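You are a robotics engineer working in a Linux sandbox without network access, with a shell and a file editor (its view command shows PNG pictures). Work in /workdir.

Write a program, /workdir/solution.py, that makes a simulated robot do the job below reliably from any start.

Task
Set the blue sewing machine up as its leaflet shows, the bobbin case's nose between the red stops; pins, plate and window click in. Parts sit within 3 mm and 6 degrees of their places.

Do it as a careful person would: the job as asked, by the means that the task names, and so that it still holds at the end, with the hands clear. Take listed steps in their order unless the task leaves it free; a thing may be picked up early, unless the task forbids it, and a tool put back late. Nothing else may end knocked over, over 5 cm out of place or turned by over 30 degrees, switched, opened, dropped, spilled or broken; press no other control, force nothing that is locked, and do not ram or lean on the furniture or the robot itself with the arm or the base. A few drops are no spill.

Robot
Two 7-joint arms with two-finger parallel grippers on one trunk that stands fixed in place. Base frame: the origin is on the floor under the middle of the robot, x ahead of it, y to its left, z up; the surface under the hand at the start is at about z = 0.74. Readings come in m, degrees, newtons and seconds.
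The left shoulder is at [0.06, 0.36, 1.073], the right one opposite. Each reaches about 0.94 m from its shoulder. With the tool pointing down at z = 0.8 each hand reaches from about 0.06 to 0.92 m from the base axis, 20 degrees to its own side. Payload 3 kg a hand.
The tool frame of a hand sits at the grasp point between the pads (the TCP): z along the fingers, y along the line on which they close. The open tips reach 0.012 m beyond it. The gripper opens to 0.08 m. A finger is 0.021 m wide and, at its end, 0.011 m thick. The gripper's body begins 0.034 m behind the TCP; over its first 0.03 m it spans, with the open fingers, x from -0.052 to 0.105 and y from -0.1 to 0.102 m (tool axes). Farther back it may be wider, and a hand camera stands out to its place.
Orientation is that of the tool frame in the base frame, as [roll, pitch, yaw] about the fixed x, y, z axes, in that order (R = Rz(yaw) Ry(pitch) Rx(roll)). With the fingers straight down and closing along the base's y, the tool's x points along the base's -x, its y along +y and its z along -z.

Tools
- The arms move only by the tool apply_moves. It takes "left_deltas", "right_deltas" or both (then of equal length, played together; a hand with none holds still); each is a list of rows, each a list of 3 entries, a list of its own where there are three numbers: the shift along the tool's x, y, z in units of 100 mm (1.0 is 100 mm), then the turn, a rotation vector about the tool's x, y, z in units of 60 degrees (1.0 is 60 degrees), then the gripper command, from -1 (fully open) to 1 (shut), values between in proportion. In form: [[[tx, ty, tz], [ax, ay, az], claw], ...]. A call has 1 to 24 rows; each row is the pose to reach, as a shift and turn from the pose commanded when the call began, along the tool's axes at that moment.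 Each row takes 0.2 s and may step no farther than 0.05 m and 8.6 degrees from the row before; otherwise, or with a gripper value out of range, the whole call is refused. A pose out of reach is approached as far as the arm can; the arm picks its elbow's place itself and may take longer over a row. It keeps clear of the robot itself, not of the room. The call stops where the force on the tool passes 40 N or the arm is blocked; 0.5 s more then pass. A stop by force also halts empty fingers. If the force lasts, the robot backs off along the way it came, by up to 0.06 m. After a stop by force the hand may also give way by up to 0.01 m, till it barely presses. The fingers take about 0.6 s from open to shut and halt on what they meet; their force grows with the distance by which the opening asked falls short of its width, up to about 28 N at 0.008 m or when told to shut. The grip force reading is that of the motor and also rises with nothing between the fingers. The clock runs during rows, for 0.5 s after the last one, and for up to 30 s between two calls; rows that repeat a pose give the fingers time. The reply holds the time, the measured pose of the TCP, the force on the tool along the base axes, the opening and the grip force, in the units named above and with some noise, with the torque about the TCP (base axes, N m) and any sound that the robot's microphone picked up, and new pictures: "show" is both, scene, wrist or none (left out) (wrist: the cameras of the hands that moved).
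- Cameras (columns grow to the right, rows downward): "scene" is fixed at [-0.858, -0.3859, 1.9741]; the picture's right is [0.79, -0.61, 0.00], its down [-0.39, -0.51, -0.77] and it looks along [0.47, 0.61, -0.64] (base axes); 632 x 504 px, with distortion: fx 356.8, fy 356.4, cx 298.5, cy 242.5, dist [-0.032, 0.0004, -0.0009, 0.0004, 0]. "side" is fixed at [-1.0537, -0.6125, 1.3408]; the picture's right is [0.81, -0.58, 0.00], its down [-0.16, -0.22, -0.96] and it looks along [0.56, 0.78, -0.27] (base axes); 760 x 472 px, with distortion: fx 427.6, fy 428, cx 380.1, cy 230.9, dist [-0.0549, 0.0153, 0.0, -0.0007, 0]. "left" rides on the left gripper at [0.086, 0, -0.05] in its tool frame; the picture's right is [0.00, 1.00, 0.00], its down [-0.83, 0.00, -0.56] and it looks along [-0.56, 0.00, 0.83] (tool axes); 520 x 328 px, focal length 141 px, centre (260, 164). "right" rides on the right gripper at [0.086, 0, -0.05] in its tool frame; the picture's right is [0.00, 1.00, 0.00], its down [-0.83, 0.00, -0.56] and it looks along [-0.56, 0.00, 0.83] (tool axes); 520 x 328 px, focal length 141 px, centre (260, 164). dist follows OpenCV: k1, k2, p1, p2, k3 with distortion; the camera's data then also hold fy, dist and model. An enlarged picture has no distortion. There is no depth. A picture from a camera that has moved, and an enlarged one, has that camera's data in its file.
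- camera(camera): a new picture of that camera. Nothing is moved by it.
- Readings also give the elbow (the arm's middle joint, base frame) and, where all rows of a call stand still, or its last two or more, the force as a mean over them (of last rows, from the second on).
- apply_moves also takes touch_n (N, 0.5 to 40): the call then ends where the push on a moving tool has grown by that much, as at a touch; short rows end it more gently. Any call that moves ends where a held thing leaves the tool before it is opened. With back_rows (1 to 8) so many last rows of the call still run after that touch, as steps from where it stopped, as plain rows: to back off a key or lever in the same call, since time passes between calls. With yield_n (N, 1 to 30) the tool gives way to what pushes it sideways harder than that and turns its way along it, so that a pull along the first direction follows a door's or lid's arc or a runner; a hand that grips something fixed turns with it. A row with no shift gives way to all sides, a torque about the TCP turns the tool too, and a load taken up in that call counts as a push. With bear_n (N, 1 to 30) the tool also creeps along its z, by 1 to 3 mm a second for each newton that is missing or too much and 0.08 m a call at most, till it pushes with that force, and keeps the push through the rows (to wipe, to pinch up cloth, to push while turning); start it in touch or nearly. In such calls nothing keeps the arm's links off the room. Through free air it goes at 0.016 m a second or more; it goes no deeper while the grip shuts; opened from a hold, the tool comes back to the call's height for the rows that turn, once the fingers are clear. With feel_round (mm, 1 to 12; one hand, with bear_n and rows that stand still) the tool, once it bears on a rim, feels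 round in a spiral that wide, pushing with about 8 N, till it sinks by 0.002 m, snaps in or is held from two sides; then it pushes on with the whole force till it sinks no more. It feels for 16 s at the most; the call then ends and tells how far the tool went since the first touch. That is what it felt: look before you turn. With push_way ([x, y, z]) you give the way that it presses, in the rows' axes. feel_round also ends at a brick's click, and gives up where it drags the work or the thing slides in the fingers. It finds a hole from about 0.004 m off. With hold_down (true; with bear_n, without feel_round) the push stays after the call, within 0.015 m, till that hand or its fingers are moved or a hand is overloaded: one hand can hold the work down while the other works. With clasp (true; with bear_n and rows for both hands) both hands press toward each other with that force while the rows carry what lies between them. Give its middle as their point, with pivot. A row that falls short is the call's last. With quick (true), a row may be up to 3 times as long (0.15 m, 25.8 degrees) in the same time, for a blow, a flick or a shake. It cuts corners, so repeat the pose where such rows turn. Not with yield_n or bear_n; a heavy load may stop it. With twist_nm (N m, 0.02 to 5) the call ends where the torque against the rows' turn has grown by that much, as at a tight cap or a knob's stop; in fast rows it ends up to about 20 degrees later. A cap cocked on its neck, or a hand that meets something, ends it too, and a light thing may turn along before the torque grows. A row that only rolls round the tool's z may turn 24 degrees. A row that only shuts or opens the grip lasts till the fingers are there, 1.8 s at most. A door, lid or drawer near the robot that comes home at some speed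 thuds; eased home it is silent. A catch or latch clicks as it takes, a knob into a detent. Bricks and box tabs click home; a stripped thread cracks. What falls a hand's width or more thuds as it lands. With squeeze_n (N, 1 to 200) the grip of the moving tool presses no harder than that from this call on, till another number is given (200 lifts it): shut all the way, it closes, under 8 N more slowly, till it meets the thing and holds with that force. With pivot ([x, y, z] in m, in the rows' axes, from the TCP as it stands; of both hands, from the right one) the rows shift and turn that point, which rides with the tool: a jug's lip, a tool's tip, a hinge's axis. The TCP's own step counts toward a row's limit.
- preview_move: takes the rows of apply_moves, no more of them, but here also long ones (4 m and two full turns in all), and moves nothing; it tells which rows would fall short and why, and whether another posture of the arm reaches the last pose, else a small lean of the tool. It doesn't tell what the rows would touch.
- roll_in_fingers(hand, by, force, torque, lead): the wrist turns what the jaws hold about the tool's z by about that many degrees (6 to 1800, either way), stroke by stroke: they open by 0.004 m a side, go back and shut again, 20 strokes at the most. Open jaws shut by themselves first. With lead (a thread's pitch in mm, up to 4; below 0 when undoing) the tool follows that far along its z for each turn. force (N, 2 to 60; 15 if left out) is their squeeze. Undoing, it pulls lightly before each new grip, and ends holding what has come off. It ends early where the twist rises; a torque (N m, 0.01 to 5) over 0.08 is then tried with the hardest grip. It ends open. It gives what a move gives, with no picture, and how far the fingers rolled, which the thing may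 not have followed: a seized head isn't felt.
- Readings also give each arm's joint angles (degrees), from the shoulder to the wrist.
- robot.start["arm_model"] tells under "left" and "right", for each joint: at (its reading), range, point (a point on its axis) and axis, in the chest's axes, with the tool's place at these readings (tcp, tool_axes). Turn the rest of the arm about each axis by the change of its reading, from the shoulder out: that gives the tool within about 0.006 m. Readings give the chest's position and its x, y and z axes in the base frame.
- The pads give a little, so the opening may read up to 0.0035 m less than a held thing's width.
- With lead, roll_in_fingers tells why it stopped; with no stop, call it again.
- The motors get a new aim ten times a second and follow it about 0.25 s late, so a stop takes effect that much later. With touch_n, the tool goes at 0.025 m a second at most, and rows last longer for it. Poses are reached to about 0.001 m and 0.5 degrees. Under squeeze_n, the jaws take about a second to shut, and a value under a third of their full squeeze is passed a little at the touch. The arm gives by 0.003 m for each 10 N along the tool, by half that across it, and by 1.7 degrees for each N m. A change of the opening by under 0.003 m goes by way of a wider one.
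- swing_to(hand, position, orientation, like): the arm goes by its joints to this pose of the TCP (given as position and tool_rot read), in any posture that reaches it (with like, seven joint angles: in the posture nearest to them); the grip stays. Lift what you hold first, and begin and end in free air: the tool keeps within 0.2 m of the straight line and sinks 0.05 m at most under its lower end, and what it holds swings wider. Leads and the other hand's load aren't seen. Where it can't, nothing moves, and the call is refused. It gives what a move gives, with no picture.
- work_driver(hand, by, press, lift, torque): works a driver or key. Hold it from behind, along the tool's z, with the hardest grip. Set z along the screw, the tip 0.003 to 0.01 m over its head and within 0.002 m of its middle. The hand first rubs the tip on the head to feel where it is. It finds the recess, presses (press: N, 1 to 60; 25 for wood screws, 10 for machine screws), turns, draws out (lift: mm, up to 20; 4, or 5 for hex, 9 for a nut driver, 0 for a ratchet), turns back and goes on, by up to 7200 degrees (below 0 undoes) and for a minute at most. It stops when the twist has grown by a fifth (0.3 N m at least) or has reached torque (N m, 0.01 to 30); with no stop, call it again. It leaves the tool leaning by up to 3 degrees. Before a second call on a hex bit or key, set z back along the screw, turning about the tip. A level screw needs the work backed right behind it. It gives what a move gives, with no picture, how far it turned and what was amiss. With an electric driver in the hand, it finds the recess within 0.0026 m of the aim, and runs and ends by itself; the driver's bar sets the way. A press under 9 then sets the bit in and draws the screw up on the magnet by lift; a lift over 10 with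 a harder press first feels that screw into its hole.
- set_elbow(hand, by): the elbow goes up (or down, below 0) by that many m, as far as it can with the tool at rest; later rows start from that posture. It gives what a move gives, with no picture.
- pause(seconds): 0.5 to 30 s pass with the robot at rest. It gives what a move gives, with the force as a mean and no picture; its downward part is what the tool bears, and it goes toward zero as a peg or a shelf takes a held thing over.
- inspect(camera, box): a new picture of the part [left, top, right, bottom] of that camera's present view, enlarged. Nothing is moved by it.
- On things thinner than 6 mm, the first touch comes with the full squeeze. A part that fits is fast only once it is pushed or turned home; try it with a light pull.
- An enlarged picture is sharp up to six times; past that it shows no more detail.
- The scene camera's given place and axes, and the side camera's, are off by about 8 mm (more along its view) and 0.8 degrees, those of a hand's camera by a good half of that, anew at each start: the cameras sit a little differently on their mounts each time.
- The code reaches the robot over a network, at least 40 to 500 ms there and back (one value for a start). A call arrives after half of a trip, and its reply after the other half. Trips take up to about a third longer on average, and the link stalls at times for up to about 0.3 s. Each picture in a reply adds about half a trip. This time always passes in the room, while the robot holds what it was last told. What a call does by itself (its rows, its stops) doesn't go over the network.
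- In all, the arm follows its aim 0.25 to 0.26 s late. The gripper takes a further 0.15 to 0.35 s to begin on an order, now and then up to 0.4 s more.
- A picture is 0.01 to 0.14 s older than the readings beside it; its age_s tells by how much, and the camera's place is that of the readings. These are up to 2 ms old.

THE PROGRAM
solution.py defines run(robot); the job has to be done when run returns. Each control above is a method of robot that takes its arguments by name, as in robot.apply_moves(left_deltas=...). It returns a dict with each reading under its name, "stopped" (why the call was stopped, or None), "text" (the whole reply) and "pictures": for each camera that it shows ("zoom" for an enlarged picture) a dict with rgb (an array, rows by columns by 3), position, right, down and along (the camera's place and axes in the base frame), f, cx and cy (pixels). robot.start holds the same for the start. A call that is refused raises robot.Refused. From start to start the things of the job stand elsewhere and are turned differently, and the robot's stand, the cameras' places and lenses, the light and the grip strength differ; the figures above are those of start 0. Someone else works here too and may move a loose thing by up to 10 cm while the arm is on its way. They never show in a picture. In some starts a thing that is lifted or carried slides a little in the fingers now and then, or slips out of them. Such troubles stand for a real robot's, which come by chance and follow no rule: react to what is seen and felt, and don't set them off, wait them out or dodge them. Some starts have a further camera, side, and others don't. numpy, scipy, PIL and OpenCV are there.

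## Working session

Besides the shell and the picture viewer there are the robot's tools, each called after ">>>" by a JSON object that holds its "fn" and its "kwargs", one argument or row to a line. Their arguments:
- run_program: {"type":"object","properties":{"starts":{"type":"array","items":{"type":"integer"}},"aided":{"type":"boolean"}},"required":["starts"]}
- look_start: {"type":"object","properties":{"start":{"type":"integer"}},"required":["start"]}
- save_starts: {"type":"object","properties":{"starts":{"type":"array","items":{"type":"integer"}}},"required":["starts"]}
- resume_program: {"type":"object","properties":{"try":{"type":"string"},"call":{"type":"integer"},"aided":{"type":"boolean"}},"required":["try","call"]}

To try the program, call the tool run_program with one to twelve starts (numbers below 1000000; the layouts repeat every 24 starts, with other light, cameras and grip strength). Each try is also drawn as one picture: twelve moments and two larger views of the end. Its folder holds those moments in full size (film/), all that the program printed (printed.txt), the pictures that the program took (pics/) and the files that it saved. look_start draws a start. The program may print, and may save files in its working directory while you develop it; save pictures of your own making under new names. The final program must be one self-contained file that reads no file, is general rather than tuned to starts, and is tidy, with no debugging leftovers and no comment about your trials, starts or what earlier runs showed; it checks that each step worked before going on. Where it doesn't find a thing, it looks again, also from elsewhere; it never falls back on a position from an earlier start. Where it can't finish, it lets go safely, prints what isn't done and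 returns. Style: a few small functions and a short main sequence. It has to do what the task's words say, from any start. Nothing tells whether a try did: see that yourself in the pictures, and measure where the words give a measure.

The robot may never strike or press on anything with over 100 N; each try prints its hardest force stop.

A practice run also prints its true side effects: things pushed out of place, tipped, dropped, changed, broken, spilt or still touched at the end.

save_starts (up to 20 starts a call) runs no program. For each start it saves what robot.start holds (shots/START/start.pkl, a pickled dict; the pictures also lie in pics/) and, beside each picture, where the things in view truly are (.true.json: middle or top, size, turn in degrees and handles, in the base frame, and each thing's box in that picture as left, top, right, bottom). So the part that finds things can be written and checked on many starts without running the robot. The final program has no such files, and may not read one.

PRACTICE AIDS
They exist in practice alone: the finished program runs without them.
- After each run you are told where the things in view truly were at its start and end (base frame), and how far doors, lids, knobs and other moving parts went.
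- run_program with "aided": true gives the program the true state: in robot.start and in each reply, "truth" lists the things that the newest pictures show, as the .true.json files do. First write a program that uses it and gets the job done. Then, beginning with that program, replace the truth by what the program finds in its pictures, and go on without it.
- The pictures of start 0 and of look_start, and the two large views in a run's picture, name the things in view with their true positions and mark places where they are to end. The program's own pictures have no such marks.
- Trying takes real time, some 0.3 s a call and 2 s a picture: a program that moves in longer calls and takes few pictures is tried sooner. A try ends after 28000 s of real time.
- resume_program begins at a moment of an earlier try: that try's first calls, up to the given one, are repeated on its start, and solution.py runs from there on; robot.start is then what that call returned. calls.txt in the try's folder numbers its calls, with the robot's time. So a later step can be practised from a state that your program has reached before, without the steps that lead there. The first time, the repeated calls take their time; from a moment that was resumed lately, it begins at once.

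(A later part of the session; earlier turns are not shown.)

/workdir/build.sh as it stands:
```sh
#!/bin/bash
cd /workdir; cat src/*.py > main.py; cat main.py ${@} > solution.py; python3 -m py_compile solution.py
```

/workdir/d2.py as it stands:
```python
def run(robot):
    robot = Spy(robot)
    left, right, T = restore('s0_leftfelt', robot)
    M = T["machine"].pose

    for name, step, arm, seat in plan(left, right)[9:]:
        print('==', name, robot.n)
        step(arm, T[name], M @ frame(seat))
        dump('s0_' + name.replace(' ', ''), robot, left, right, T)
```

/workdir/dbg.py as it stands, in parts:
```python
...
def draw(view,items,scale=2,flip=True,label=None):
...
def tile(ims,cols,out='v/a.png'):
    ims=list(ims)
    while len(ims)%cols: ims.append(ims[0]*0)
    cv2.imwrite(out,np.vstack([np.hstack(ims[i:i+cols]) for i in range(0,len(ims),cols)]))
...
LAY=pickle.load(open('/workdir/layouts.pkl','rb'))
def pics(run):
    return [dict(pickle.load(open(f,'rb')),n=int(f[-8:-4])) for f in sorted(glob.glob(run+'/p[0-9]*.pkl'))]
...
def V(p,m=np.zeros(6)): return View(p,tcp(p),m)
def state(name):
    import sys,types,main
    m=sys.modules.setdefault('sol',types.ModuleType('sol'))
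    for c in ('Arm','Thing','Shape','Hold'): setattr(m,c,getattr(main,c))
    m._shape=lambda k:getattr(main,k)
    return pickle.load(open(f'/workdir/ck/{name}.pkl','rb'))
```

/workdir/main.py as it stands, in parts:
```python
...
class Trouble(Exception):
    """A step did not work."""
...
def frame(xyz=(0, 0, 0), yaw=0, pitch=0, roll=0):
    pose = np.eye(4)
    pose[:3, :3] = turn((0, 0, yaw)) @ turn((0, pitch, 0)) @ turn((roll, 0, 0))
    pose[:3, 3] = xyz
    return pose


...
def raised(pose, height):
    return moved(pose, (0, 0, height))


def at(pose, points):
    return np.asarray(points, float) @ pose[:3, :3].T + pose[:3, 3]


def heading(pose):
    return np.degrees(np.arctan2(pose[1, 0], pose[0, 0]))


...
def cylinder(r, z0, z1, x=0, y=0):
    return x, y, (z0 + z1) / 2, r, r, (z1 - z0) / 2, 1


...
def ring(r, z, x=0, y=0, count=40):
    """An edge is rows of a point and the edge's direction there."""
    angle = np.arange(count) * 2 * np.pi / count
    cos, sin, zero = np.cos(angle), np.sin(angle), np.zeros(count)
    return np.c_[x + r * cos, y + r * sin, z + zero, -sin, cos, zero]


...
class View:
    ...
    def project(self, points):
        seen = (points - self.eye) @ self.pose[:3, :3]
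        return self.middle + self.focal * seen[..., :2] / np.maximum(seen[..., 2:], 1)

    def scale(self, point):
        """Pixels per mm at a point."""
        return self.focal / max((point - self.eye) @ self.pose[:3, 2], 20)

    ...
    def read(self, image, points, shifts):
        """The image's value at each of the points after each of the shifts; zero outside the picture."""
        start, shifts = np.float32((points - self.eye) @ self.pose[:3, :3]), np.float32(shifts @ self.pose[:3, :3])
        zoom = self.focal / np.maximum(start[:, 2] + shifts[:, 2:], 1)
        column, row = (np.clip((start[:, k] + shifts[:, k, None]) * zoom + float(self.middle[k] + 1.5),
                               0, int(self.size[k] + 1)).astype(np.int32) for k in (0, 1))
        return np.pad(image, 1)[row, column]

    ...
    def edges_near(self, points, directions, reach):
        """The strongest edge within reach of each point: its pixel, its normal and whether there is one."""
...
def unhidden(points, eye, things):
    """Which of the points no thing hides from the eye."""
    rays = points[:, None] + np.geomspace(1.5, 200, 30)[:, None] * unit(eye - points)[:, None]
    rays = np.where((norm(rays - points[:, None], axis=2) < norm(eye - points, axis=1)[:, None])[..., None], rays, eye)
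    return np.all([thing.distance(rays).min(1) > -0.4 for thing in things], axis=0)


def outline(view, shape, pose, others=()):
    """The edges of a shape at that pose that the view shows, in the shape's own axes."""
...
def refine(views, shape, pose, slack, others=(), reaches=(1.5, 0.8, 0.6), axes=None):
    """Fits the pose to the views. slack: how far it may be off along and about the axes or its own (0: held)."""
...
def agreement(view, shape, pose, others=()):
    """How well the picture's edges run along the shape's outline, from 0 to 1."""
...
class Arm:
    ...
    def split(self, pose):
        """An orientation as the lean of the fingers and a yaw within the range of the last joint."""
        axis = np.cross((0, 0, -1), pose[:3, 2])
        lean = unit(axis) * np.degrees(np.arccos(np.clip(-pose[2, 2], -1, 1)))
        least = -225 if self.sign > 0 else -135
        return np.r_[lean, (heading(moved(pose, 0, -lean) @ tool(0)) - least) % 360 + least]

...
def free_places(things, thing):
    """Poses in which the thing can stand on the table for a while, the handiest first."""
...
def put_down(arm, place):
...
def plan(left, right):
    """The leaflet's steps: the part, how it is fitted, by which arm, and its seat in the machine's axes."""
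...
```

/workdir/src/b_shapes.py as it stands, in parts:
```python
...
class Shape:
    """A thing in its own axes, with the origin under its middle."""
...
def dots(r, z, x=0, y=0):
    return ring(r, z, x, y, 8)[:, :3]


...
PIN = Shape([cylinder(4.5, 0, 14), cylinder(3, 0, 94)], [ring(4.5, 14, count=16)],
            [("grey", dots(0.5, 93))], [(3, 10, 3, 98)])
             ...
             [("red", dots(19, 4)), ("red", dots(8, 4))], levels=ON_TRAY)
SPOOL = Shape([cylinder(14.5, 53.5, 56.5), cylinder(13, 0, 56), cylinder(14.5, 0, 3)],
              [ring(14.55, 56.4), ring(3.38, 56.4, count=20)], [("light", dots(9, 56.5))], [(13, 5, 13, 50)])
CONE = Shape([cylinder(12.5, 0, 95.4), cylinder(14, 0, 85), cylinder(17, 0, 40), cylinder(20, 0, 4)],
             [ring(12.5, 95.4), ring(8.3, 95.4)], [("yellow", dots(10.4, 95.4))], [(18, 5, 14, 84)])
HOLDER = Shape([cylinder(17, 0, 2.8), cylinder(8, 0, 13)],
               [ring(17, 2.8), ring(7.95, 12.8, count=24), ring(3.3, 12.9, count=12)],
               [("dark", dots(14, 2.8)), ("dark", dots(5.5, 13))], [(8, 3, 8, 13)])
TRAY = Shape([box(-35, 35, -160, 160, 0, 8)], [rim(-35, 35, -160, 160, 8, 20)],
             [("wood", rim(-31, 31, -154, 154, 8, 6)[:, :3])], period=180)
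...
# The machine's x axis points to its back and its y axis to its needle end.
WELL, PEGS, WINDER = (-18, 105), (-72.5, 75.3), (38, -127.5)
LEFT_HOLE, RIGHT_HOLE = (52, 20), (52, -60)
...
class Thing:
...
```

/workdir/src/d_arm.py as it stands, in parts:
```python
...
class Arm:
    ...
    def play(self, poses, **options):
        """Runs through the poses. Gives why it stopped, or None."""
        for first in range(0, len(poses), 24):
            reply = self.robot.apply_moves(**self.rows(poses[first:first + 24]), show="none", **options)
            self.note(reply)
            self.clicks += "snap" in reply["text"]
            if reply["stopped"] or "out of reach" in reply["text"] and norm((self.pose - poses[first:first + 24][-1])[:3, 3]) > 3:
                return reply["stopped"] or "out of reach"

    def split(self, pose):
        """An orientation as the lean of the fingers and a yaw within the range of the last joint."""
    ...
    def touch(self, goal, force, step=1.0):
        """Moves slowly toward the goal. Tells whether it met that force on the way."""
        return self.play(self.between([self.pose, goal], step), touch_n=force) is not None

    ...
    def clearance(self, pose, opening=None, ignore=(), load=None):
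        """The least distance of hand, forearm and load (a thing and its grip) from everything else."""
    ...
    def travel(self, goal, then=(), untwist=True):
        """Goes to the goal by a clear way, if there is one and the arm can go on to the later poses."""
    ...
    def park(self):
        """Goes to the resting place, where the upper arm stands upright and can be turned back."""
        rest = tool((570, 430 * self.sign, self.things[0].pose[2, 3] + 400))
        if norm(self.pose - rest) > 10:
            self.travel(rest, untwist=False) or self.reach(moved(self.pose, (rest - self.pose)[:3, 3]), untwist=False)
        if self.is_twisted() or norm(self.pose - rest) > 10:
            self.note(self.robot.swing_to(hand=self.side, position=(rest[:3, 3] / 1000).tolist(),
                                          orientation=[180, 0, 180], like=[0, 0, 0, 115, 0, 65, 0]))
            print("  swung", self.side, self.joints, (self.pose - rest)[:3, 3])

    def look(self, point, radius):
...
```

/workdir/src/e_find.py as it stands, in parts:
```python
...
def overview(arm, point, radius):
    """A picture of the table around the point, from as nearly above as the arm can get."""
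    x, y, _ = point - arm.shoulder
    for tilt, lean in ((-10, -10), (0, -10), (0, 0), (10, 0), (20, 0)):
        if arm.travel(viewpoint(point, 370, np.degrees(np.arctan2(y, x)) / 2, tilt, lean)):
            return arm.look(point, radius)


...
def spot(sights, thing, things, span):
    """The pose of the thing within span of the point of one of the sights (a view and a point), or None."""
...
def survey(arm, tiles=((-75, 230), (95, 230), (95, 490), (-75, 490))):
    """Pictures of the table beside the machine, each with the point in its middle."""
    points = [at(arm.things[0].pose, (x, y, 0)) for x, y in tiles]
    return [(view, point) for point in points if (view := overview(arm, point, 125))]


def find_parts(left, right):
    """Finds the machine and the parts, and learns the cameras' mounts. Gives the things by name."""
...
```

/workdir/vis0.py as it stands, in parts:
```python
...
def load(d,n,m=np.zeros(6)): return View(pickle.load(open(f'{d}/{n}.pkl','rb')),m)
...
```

View /workdir/v/a.png

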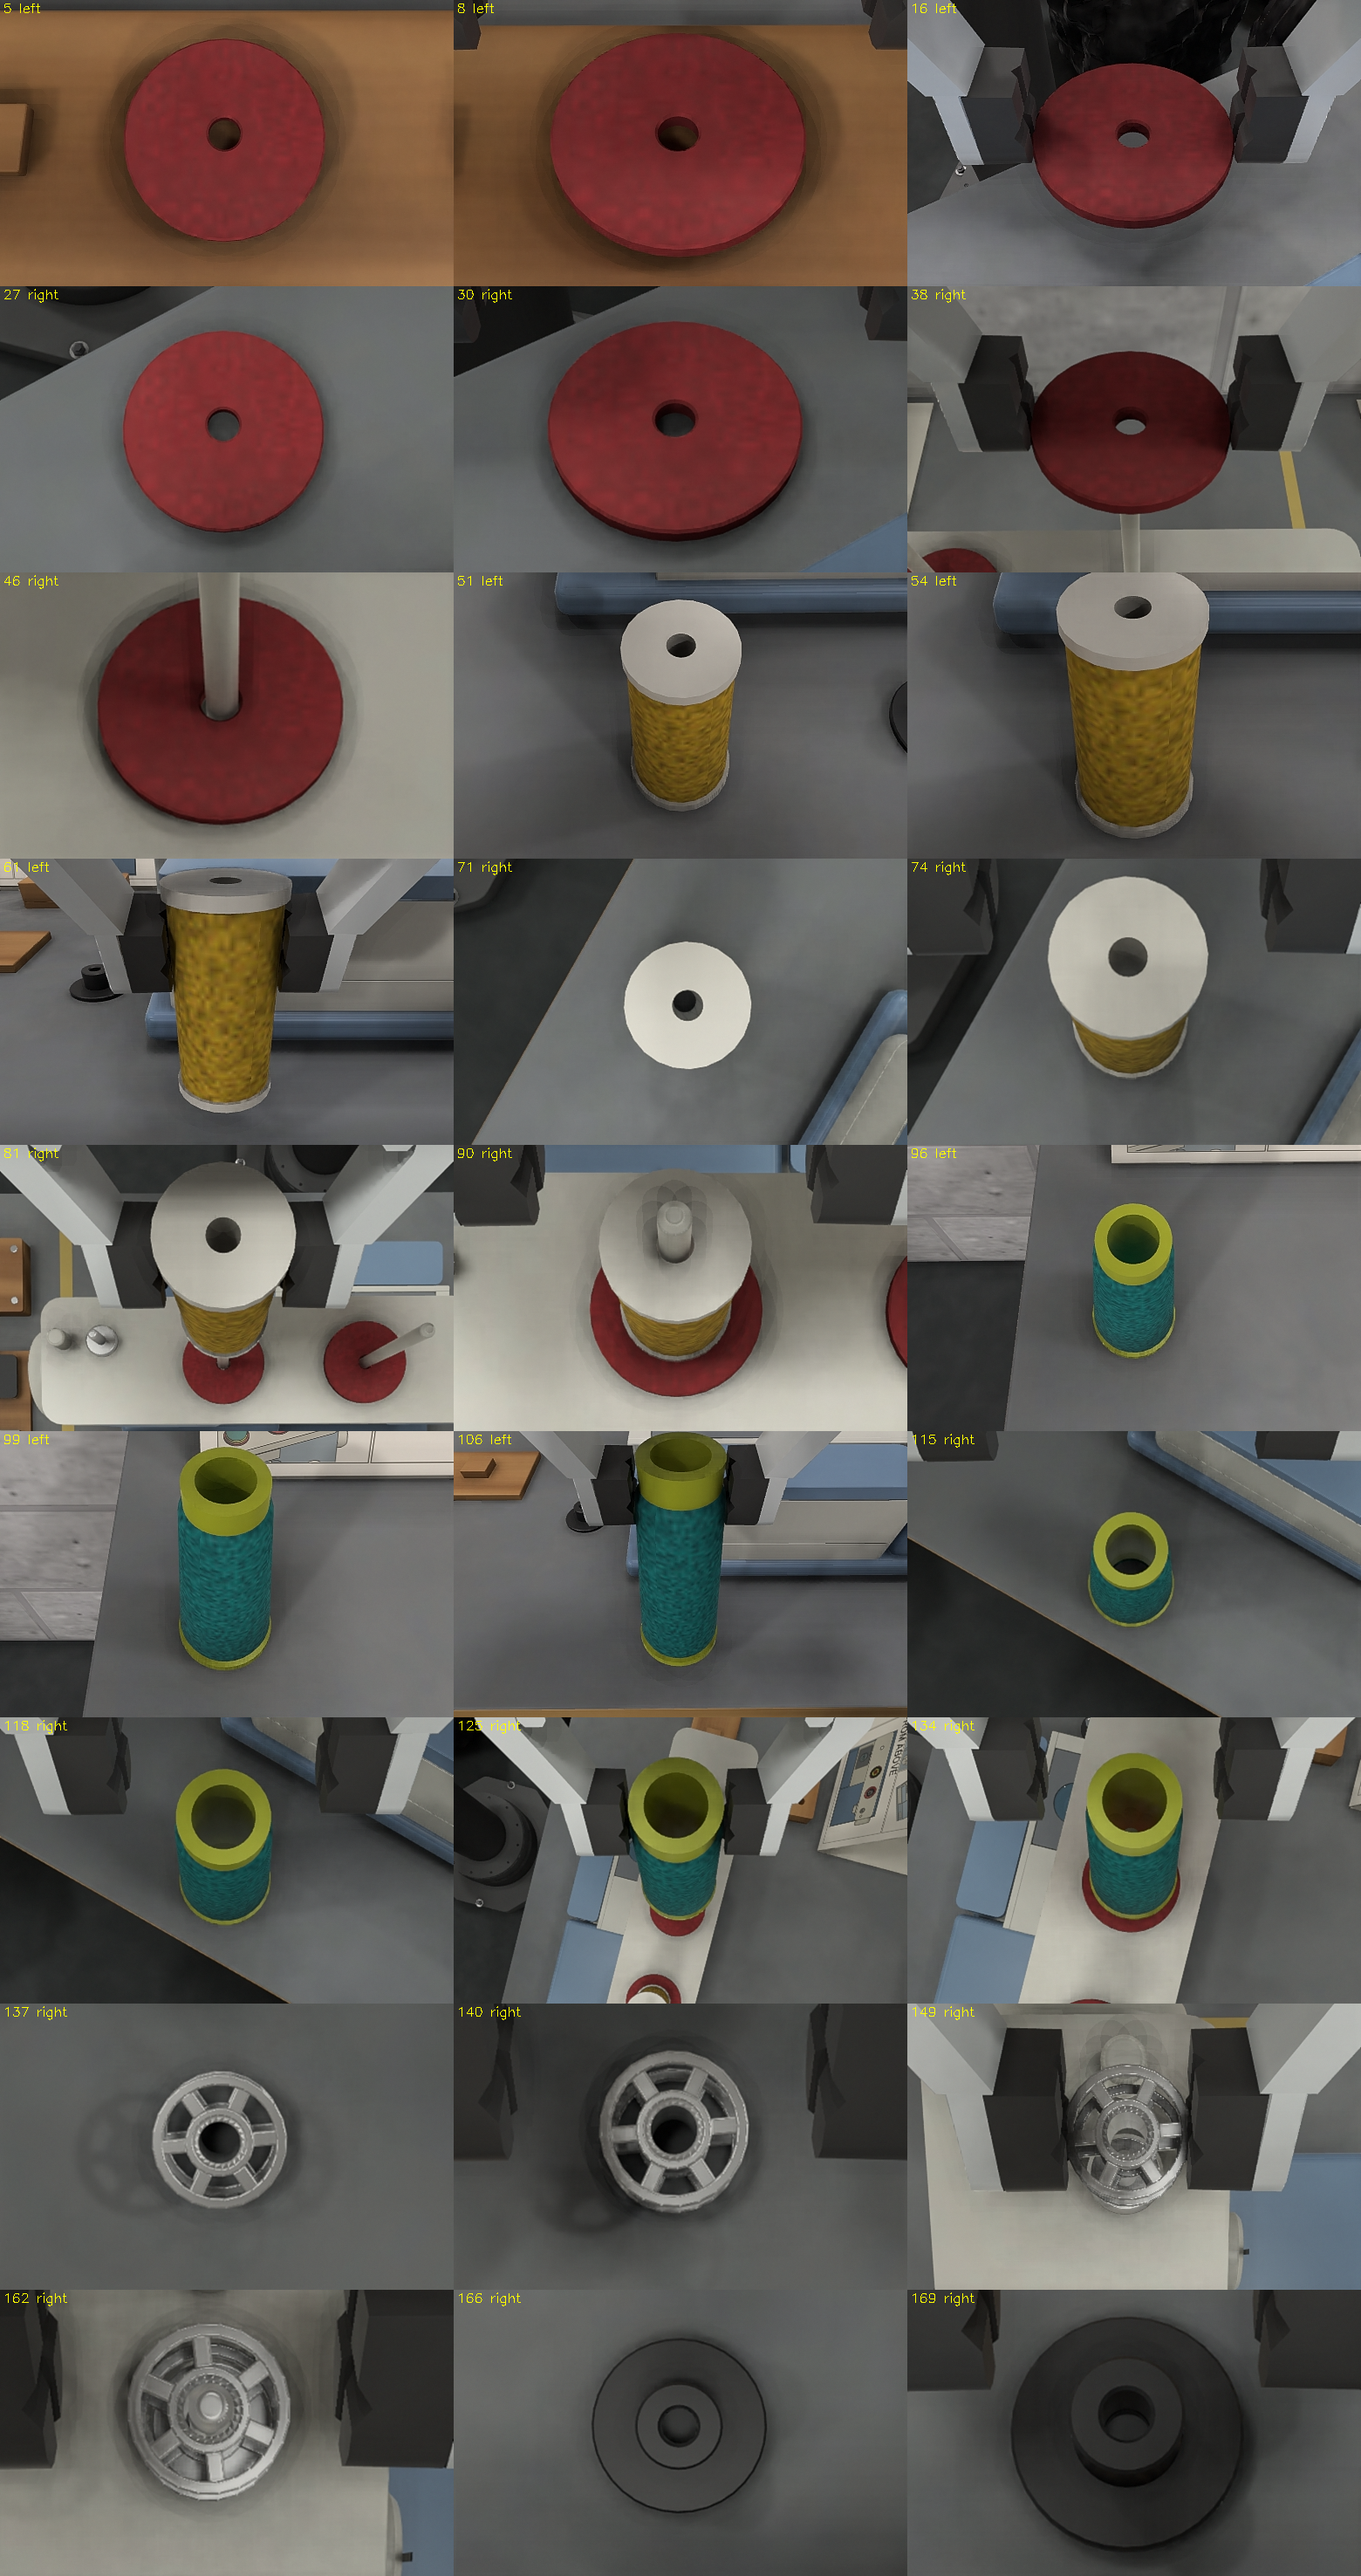

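```bash
cd /workdir; cat > t13.py <<'E'
from dbg import *
L,R,T=state('s0_barebobbin'); P={p['n']:p for p in pics('runs/030_start0')}
L0,R0,T0=state('s0_rightfelt')
mt={'left':L.mount,'right':R.mount}
ims=[]
for n,sh,pose in ((54,SPOOL,T0['spool'].pose),(99,CONE,T0['cone'].pose),(169,HOLDER,T0['spool holder'].pose),(166,HOLDER,T0['spool holder'].pose)):
    v=V(P[n],mt[P[n]['cam']]); q=refine([v],sh,pose,(3,3,0,0,0,0)); print(n,q[:3,3],agreement(v,sh,q))
    v.rgb=v.rgb*(2 if sh is HOLDER else 1)
    im=draw(v,[(sh,q)],2); h,w=im.shape[:2]; ims.append(im[:,w//2-330:w//2+330])
tile(ims,2)
E
python3 t13.py
```

```text
54 [712.25  15.55 740.22] 0.7930799042520397
99 [803.74 397.55 740.22] 0.8856928392870203
169 [629.47   4.93 740.22] 0.6365589083942588
166 [629.78   4.91 740.22] 0.6699671382523772
```

View /workdir/v/a.png

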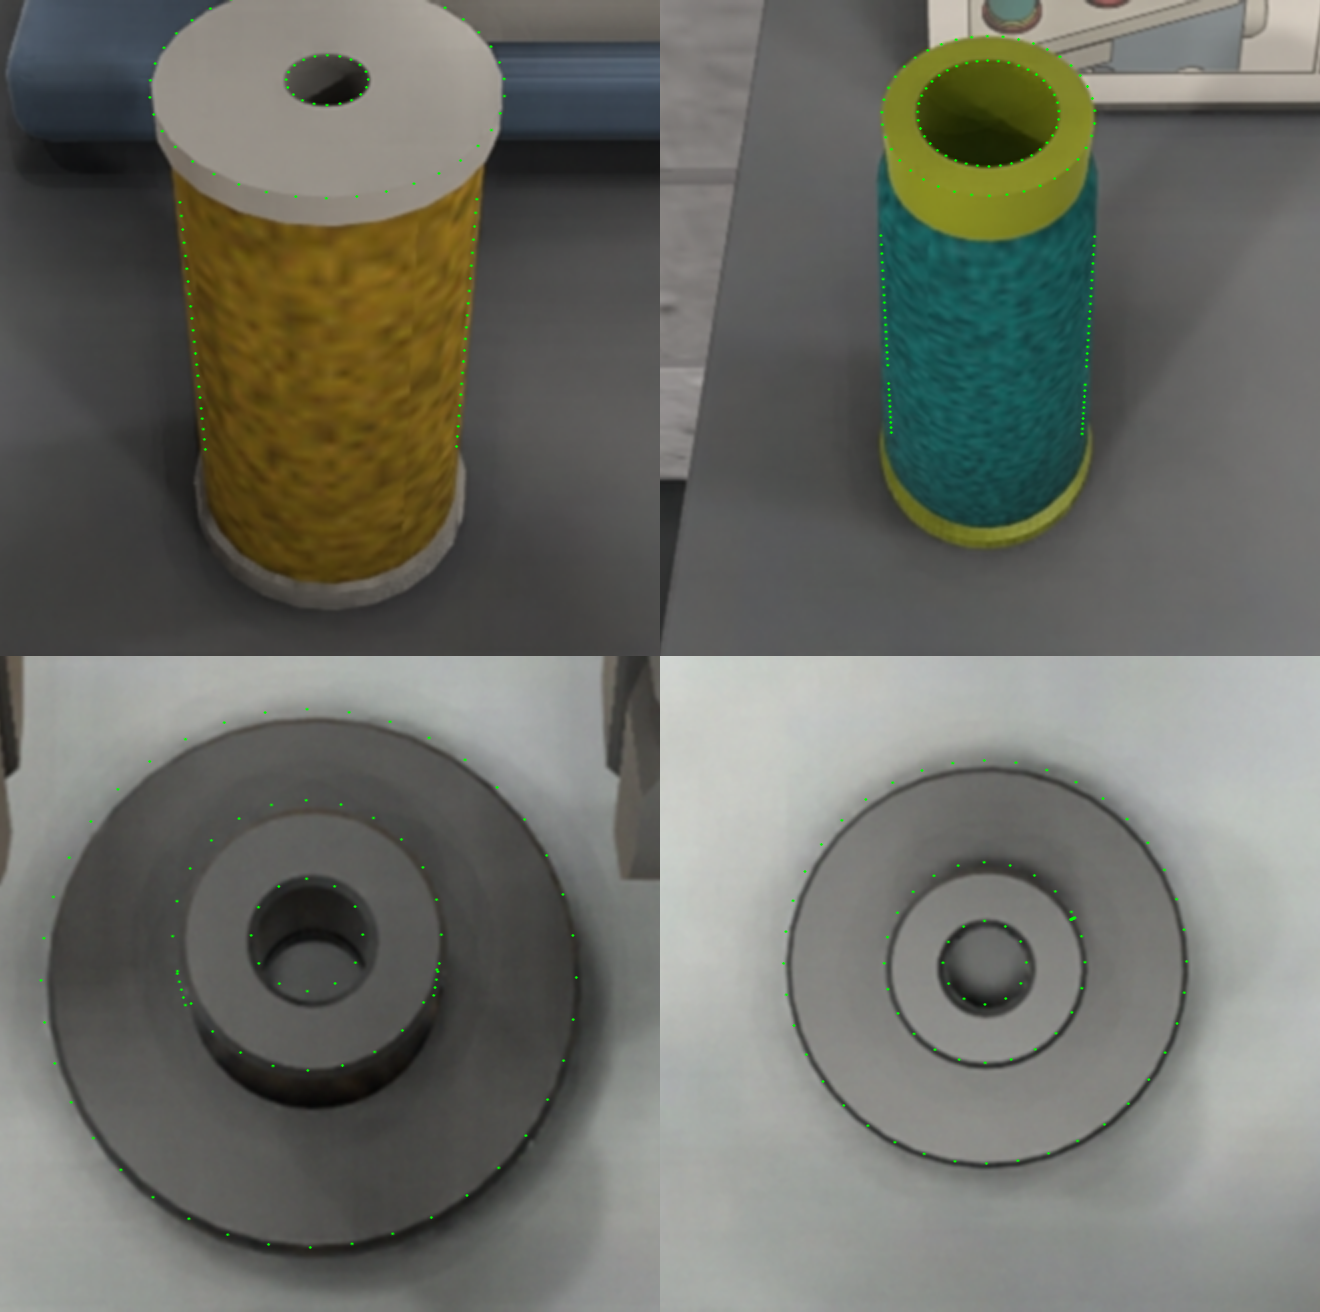

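```bash
cd /workdir; cat > t13.py <<'E'
from dbg import *
L,R,T=state('s0_barebobbin'); P={p['n']:p for p in pics('runs/030_start0')}
L0,R0,T0=state('s0_rightfelt')
mt={'left':L.mount,'right':R.mount}
def fitshape(make,x0,groups):
    x=np.array(x0,float); 
    G=[([V(P[n],mt[P[n]['cam']]) for n in ns],pose) for ns,pose in groups]
    for it in range(4):
        sh=make(x)
        G=[(vs,refine(vs,sh,pose,(3,3,0,0,0,0))) for vs,pose in G]
        ties=[]
        for vs,pose in G:
            for v in vs:
                def alledges(sh,v=v,pose=pose):
                    import main
                    old=main.unhidden; main.unhidden=lambda p,e,t: np.ones(len(p),bool)
                    e=outline(v,sh,pose); main.unhidden=old; return e
                e=alledges(sh); vis=unhidden(at(pose,e[:,:3]),v.eye,[Thing('',sh,pose)])
                px,nn,f=v.edges_near(at(pose,e[:,:3]),e[:,3:]@pose[:3,:3].T,1.0 if it<2 else .6)
                ties.append((v,pose,alledges,px,nn,f&vis))
        def res(y):
            s=make(y); return np.concatenate([(((v.project(at(pose,ae(s)[:,:3]))-px)*nn).sum(1)/v.scale(pose[:3,3]))[f] for v,pose,ae,px,nn,f in ties]+[.1*(y-x0)])
        x=least_squares(res,x,loss='cauchy',f_scale=.2).x
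    print(x,np.median(abs(res(x))),[round(agreement(v,make(x),p),2) for vs,p in G for v in vs],[p[:2,3] for _,p in G])
st=frame((510.7,-69.6,740.2))
fitshape(lambda p:Shape(SPOOL.solids,[ring(p[0],p[1]),ring(p[2],p[1],count=20),ring(p[0],p[3]),ring(p[0],p[4])],[],[(p[5],5,p[5],50)]),[14.55,56.4,3.38,53.3,0,13.5],[((51,54),T0['spool'].pose),((71,74),st)])
fitshape(lambda p:Shape(CONE.solids,[ring(p[0],p[1]),ring(p[2],p[1]),ring(p[3],p[4])],[],[(p[5],8,p[6],80)]),[12.5,95.4,8.3,20,0,19,14.5],[((96,99),T0['cone'].pose),((115,118),frame((508.2,-69.2,740.2)))])
for x0 in ([16.6,3,7.6,13,3.8],[17,2.6,8,12.6,3.3]):
  fitshape(lambda p:Shape(HOLDER.solids,[ring(p[0],p[1]),ring(p[2],p[3],count=24),ring(p[4],13,count=12)],[],[]),x0,[((166,169),T0['spool holder'].pose)])
E
python3 t13.py; ls -t t*.py | head; grep -l "spot(" t*.py
```

```text
[14.53 56.17  3.44 53.37  0.63 13.38] 0.09763915934061353 [np.float64(0.95), np.float64(0.84), np.float64(0.99), np.float64(0.94)] [array([712.32,  15.41]), array([510.71, -69.88])]
[12.49 95.62  8.34 19.61 -0.85 19.4  14.68] 0.14610495195351259 [np.float64(0.96), np.float64(0.91), np.float64(0.79), np.float64(0.92)] [array([803.49, 397.56]), array([508.09, -69.36])]
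[16.65  3.48  7.52 12.89  3.84] 0.0653864403652176 [np.float64(0.96), np.float64(0.9)] [array([629.84,   4.54])]
[16.65  3.55  7.51 12.99  3.84] 0.0779426407243921 [np.float64(0.93), np.float64(0.9)] [array([629.83,   4.51])]
t13.py
t12.py
t11.py
t10.py
t7.py
t9.py
t8.py
t6.py
t5.py
t4.py
t7.py
```

```bash
cd /workdir; python3 - <<'E'
p='src/b_shapes.py'; s=open(p).read()
a=s.index("SPOOL = Shape("); b=s.index("TRAY = Shape(")
s=s[:a]+'''SPOOL = Shape([cylinder(14.5, 53.4, 56.2), cylinder(13.4, 0, 56), cylinder(14.5, 0.6, 3)],
              [ring(14.53, 56.2), ring(3.44, 56.2, count=20), ring(14.53, 53.4), ring(14.53, 0.6)],
              [("light", dots(9, 56.2))], [(13.4, 5, 13.4, 50)])
CONE = Shape([cylinder(12.5, 0, 95.6), cylinder(14.3, 0, 85), cylinder(17, 0, 44), cylinder(20, 0, 4)],
             [ring(12.5, 95.6), ring(8.34, 95.6), ring(20, 0)], [("yellow", dots(10.4, 95.6))], [(19.4, 8, 14.7, 80)])
HOLDER = Shape([cylinder(16.6, 0, 3.5), cylinder(7.5, 0, 13)],
               [ring(16.65, 3.5), ring(7.52, 13, count=24), ring(3.84, 13, count=12)],
               [("dark", dots(14, 3.5)), ("dark", dots(5.5, 13))])
'''+s[b:]
s=s.replace("(-72.5, 75.3), (38, -127.5)","(-72.5, 75.3), (39.2, -128)")
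open(p,'w').write(s)
E
./build.sh; cat t7.py | head -40; python3 - <<'E'
from dbg import *
for k in range(24):
    m,th=LAY[k]; m=np.array(m)*1000
    print(k,m.round(),' '.join(f"{t['name'].split()[-1][:5]}({t['centre'][0]*1000-m[0]:.0f},{t['centre'][1]*1000-m[1]:.0f}"+(f",{t['yaw']:.0f})" if 'attach' in t['name'] else ")") for t in th if t['name'] in('thread spool','sewing cone','flat-bed attachment','spool holder','spool pin')))
E
```

```text
from dbg import *
import sys,time
from multiprocessing import Pool
KINDS=[('spool felt',FELT),('spool felt',FELT),('hook plate',PLATE),('sewing cone',CONE),('flat-bed attachment',ATTACHMENT),('block',PIN_BLOCK),('bobbin case',CASE),('thread spool',SPOOL),('bobbin window',WINDOW),('wound bobbin',WOUND_BOBBIN),('rotary hook',HOOK),('bare bobbin',BARE_BOBBIN),('spool holder',HOLDER)]
MO=pickle.load(open('mounts010.pkl','rb'))
def one(s):
    M=frame((*LAY[s][0]*1000,740)); things=[Thing('',MACHINE,M),Thing('',LEAFLET,M)]
    vs=[V(p,MO[s]) for p in pics(f'runs/010_start{s}') if p['cam']=='left'][:4]
    sights=[(v,at(M,(x,y,0))) for v,(x,y) in zip(vs,((-75, 230), (95, 230), (95, 490), (-75, 490)))]
    truth=list(LAY[s][1])
    truth.append(dict(name='block',centre=np.mean([t['centre'] for t in truth if t['name']=='spool pin'],0)))
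    out=[]; t0=time.time()
    for name,shape in KINDS:
        t=Thing(name,shape); things.append(t); t.pose=spot(sights,t,things,160)
        tr=np.array([t_['centre'][:2] for t_ in truth if t_['name']==name])*1000
        out.append(f"{t.score:.2f}@{norm(tr-t.pose[:2,3],axis=1).min():<4.1f}z{t.pose[2,3]-740:<2.0f}" if t.pose is not None else '    --      ')
    return out+[f'{time.time()-t0:.0f}s']
with Pool(2) as P: R=P.map(one,(1,3,4,5,6,7,8,9))
for i,(n,_) in enumerate(KINDS+[('t',0)]): print(n[-8:].ljust(9),' '.join(r[i] for r in R))
0 [ 658. -200.] attac(154,463,92) cone(146,598) spool(54,215) holde(-28,204) pin(179,302) pin(182,247)
1 [ 658. -300.] attac(129,510,-87) cone(-104,588) spool(173,171) holde(-138,404) pin(114,346) pin(117,291)
2 [ 658. -200.] attac(155,557,57) cone(-97,598) spool(-144,191) holde(-37,231) pin(175,281) pin(161,228)
3 [ 658. -150.] attac(-123,457,88) cone(169,541) spool(20,220) holde(164,349) pin(127,279) pin(153,231)
4 [ 658. -200.] attac(125,510,-94) cone(-96,599) spool(132,141) holde(-122,391) pin(133,332) pin(133,277)
5 [ 708. -250.] attac(151,505,102) cone(-118,505) spool(-9,237) holde(-147,118) pin(128,302) pin(133,248)
6 [ 758. -150.] attac(147,488,-73) cone(-92,582) spool(-61,208) holde(-120,203) pin(136,341) pin(126,287)
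7 [ 708. -200.] attac(135,516,101) cone(-139,438) spool(50,205) holde(-89,201) pin(143,366) pin(121,315)
8 [ 658. -150.] attac(156,544,84) cone(-125,425) spool(-24,251) holde(-141,143) pin(157,354) pin(148,300)
9 [ 658. -200.] attac(142,476,64) cone(-27,613) spool(-156,170) holde(-63,215) pin(151,336) pin(170,284)
10 [ 708. -150.] attac(96,553,87) cone(-62,616) spool(-141,291) holde(-158,499) pin(134,337) pin(127,282)
11 [ 658. -200.] attac(141,558,-96) cone(162,422) spool(75,269) holde(-113,312) pin(160,344) pin(151,290)
12 [ 708. -200.] attac(146,496,108) cone(-71,606) spool(149,105) holde(-128,347) pin(154,344) pin(144,290)
13 [ 658. -250.] attac(145,501,-88) cone(-142,471) spool(-132,225) holde(-160,382) pin(142,297) pin(146,242)
14 [ 708. -250.] attac(149,515,-80) cone(-59,593) spool(140,385) holde(-129,385) pin(187,272)
15 [ 658. -300.] attac(142,456,85) cone(-69,558) spool(77,233) holde(-137,400) pin(163,336) pin(159,282)
16 [ 658. -250.] attac(144,451,-89) cone(-61,215) spool(161,160) holde(-41,431) pin(134,290) pin(133,235)
17 [ 658. -300.] attac(163,515,-71) cone(-62,611) spool(149,170) holde(-82,300) pin(137,330) pin(137,275)
18 [ 658. -250.] attac(126,532,-96) cone(-122,516) spool(151,114) holde(-112,426) pin(117,318) pin(120,263)
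19 [ 658. -300.] attac(128,494,93) cone(-134,440) spool(-126,249) holde(-60,207) pin(119,303) pin(138,251)
20 [ 658. -200.] attac(141,512,-103) cone(-61,561) spool(-73,270) holde(4,250) pin(130,327) pin(128,272)
21 [ 658. -300.] attac(129,479,-87) cone(-84,227) spool(137,351) holde(-56,367) pin(150,228) pin(171,177)
22 [ 708. -200.] attac(136,493,-83) cone(-46,588) spool(-159,187) holde(-55,373) pin(158,297) pin(143,244)
23 [ 758. -200.] attac(146,523,-115) cone(-146,608) spool(-96,349) holde(-40,222) pin(147,323) pin(122,274)
```

```bash
cd /workdir; cat > src/h_main.py <<'E'
# ---------------------------------------------------------------- the main sequence

def set_aside(arm):
    """Sets the held thing down on a free place of the table."""
    for place, yaw in product(islice(free_places(arm.things, arm.held), 8), (0, 45, -45, 90, -90, 180)):
        place = place @ frame(yaw=heading(arm.held.pose) + yaw)
        hand = place @ inv(arm.grip)
        if arm.clearance(hand) > 2 and arm.travel(raised(hand, 25), [hand]):
            return put_down(arm, place)
    raise Trouble(f"there is no place to set the {arm.held.name} down")


def withdraw(arm):
    """Empties the hand and parks it."""
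    if arm.held and arm.width < 2:
        arm.held = None
    for _ in range(5):
        if arm.clearance(arm.pose) < 6 and arm.clearance(raised(arm.pose, 20)) >= arm.clearance(arm.pose) - 1:
            arm.touch(raised(arm.pose, 20), 8, 4)
    if arm.held:
        set_aside(arm)
    arm.park()


def carry_out(part, step, arm, seat):
    """Does one step, starting it afresh if something goes wrong."""
    for _ in range(4):
        try:
            if part.pose is None:
                raise Trouble(f"the {part.name} was not found")
            return step(arm, part, seat)
        except Trouble as trouble:
            print(f"Trying again: {trouble}.")
            withdraw(arm), withdraw(arm.other)
            find_again(arm, part)
    raise Trouble(f"the {part.name} could not be fitted")


def run(robot):
    things = []
    left, right = Arm(robot, "left", things), Arm(robot, "right", things)
    left.other, right.other = right, left
    steps = plan(left, right)
    try:
        parts = find_parts(left, right)
        while steps:
            name, step, arm, seat = steps[0]
            carry_out(parts[name], step, arm, parts["machine"].pose @ frame(seat))
            steps.pop(0)
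    except Trouble as trouble:
        print(f"Stopped: {trouble}. Not fitted: {', '.join(name for name, *_ in steps)}.")
    for arm in left, right:
        try:
            withdraw(arm)
        except Trouble as trouble:
            print(f"The {arm.side} hand stays where it is: {trouble}.")
E
cat >> src/e_find.py <<'E'
def find_again(arm, thing):
    """Looks for a thing around the place where it last was, and then all over the table."""
    things, last = arm.things, thing.pose
    left, right = sorted((arm, arm.other), key=lambda a: -a.sign)
    if thing.shape is PIN:
        return
    thing.pose = None
    if last is not None:
        point = np.r_[last[:2, 3], things[0].pose[2, 3]]
        for looker in sorted((left, right), key=lambda a: norm(a.shoulder - point)):
            looker.other.park()
            if view := overview(looker, point, 115):
                thing.pose = spot([(view, point)], thing, things, 140)
                break
    if thing.pose is None:
        right.park()
        thing.pose = spot(survey(left), thing, things, 160)


E
python3 - <<'E'
p='/workdir/src/d_arm.py'; s=open(p).read()
s=s.replace('''            self.clicks += "snap" in reply["text"]
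''','''            self.clicks += "snap" in reply["text"]
            if self.held and "left the tool" in reply["text"]:
                name, self.held = self.held.name, None
                raise Trouble(f"the {name} slipped out of the fingers")
''')
s=s.replace('''            print("  swung", self.side, self.joints, (self.pose - rest)[:3, 3])\n''','')
open(p,'w').write(s)
E
cat > devlog.py <<'E'
import pickle as _pk, time as _time, builtins as _bi, traceback as _tb
np.set_printoptions(suppress=True, linewidth=170, precision=2)
_log = open('log.txt', 'w')
def print(*a):
    a = [round(float(x), 2) if isinstance(x, (float, np.floating)) else x for x in a]
    _bi.print(*a, file=_log, flush=True)
    if str(a[0]).startswith(('Trying', 'Stopped', 'The ')): _bi.print(*a)
class Spy:
    "logs every picture with its readings"
    def __init__(s, r, n=0): s.r, s.n, s.start, s.Refused, s.last = r, n, r.start, r.Refused, r.start
    def __getattr__(s, name):
        def call(**kw):
            rep = getattr(s.r, name)(**kw); s.n += 1
            if 'left_position' in rep: s.last = rep
            for k, p in rep.get('pictures', {}).items():
                arm = ARMS.get(kw.get('camera', k))
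                extra = dict(mount=arm.mount, things={t.name: t.pose for t in arm.things}, held=arm.held and arm.held.name) if arm else {}
                _pk.dump(dict(p, cam=kw.get('camera', k), rep={a: b for a, b in s.last.items() if a != 'pictures'}, truth=rep.get('truth'), **extra), open(f'p{s.n:04d}.pkl', 'wb'))
                print(f'   [{s.n}] pic')
            note = ' / '.join(l for l in rep['text'].split('\n') if not l.startswith(('clock', 'left_', 'right_', 'chest', 'left joints', 'right joints', 'truth')))
            if name not in ('inspect', 'camera') and note and not (name == 'preview_move' and 'short' not in note): print(f'   [{s.n}] ' + note.replace('the force on the tool changed by as much as was asked', 'touch').split('; the commanded')[0][:200])
            return rep
        return call
ARMS = {}
_init = Arm.__init__
def _new(self, robot, side, things): _init(self, robot, side, things); ARMS[side] = self
Arm.__init__ = _new
E
cat > d1.py <<'E'
def dump(name):
    left, right = ARMS['left'], ARMS['right']; robot = left.robot
    left.robot = right.robot = None
    _pk.dump((left, right, robot.n), open(f"ck_{name.replace(' ', '')}.pkl", "wb"))
    left.robot = right.robot = robot
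    print(f"== {name}: call {robot.n}, clock {robot.last['clock']:.0f}, cpu {_time.process_time():.0f}")
def restore(path, robot):
    left, right, n = _pk.load(open(path, "rb"))
    robot = Spy(robot, n)
    for arm in left, right: arm.robot = robot; arm.note(robot.start); ARMS[arm.side] = arm
    return left, right, {t.name: t for t in left.things}
import sys as _sys, types as _types
_m = _sys.modules.setdefault('sol', _types.ModuleType('sol'))
for _c in (Arm, Thing, Shape, Hold): _c.__module__ = 'sol'; setattr(_m, _c.__name__, _c)
SHAPES = {k: v for k, v in globals().items() if isinstance(v, Shape)}
Shape.__reduce__ = lambda s: (_shape, ([k for k, v in SHAPES.items() if v is s][0],))
def _shape(k): return SHAPES[k]
_shape.__module__ = 'sol'; _m._shape = _shape
_carry_out, _run = carry_out, run
def carry_out(part, *a):
    dump(part.name); _carry_out(part, *a)
def run(robot):
    _run(Spy(robot)); dump('end')
def resume(robot, run, name, last=None):
    left, right, T = restore(f"/workdir/runs/{run}/ck_{name.replace(' ', '')}.pkl", robot)
    steps = plan(left, right); names = [s[0] for s in steps]
    try:
        for name, step, arm, seat in steps[names.index(name):names.index(last) + 1 if last else None]:
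            carry_out(T[name], step, arm, T['machine'].pose @ frame(seat))
    except Trouble as trouble: print('Stopped:', trouble)
    withdraw(left); withdraw(right); dump('end')
E
./build.sh devlog.py d1.py
```

```text
(no output)
```

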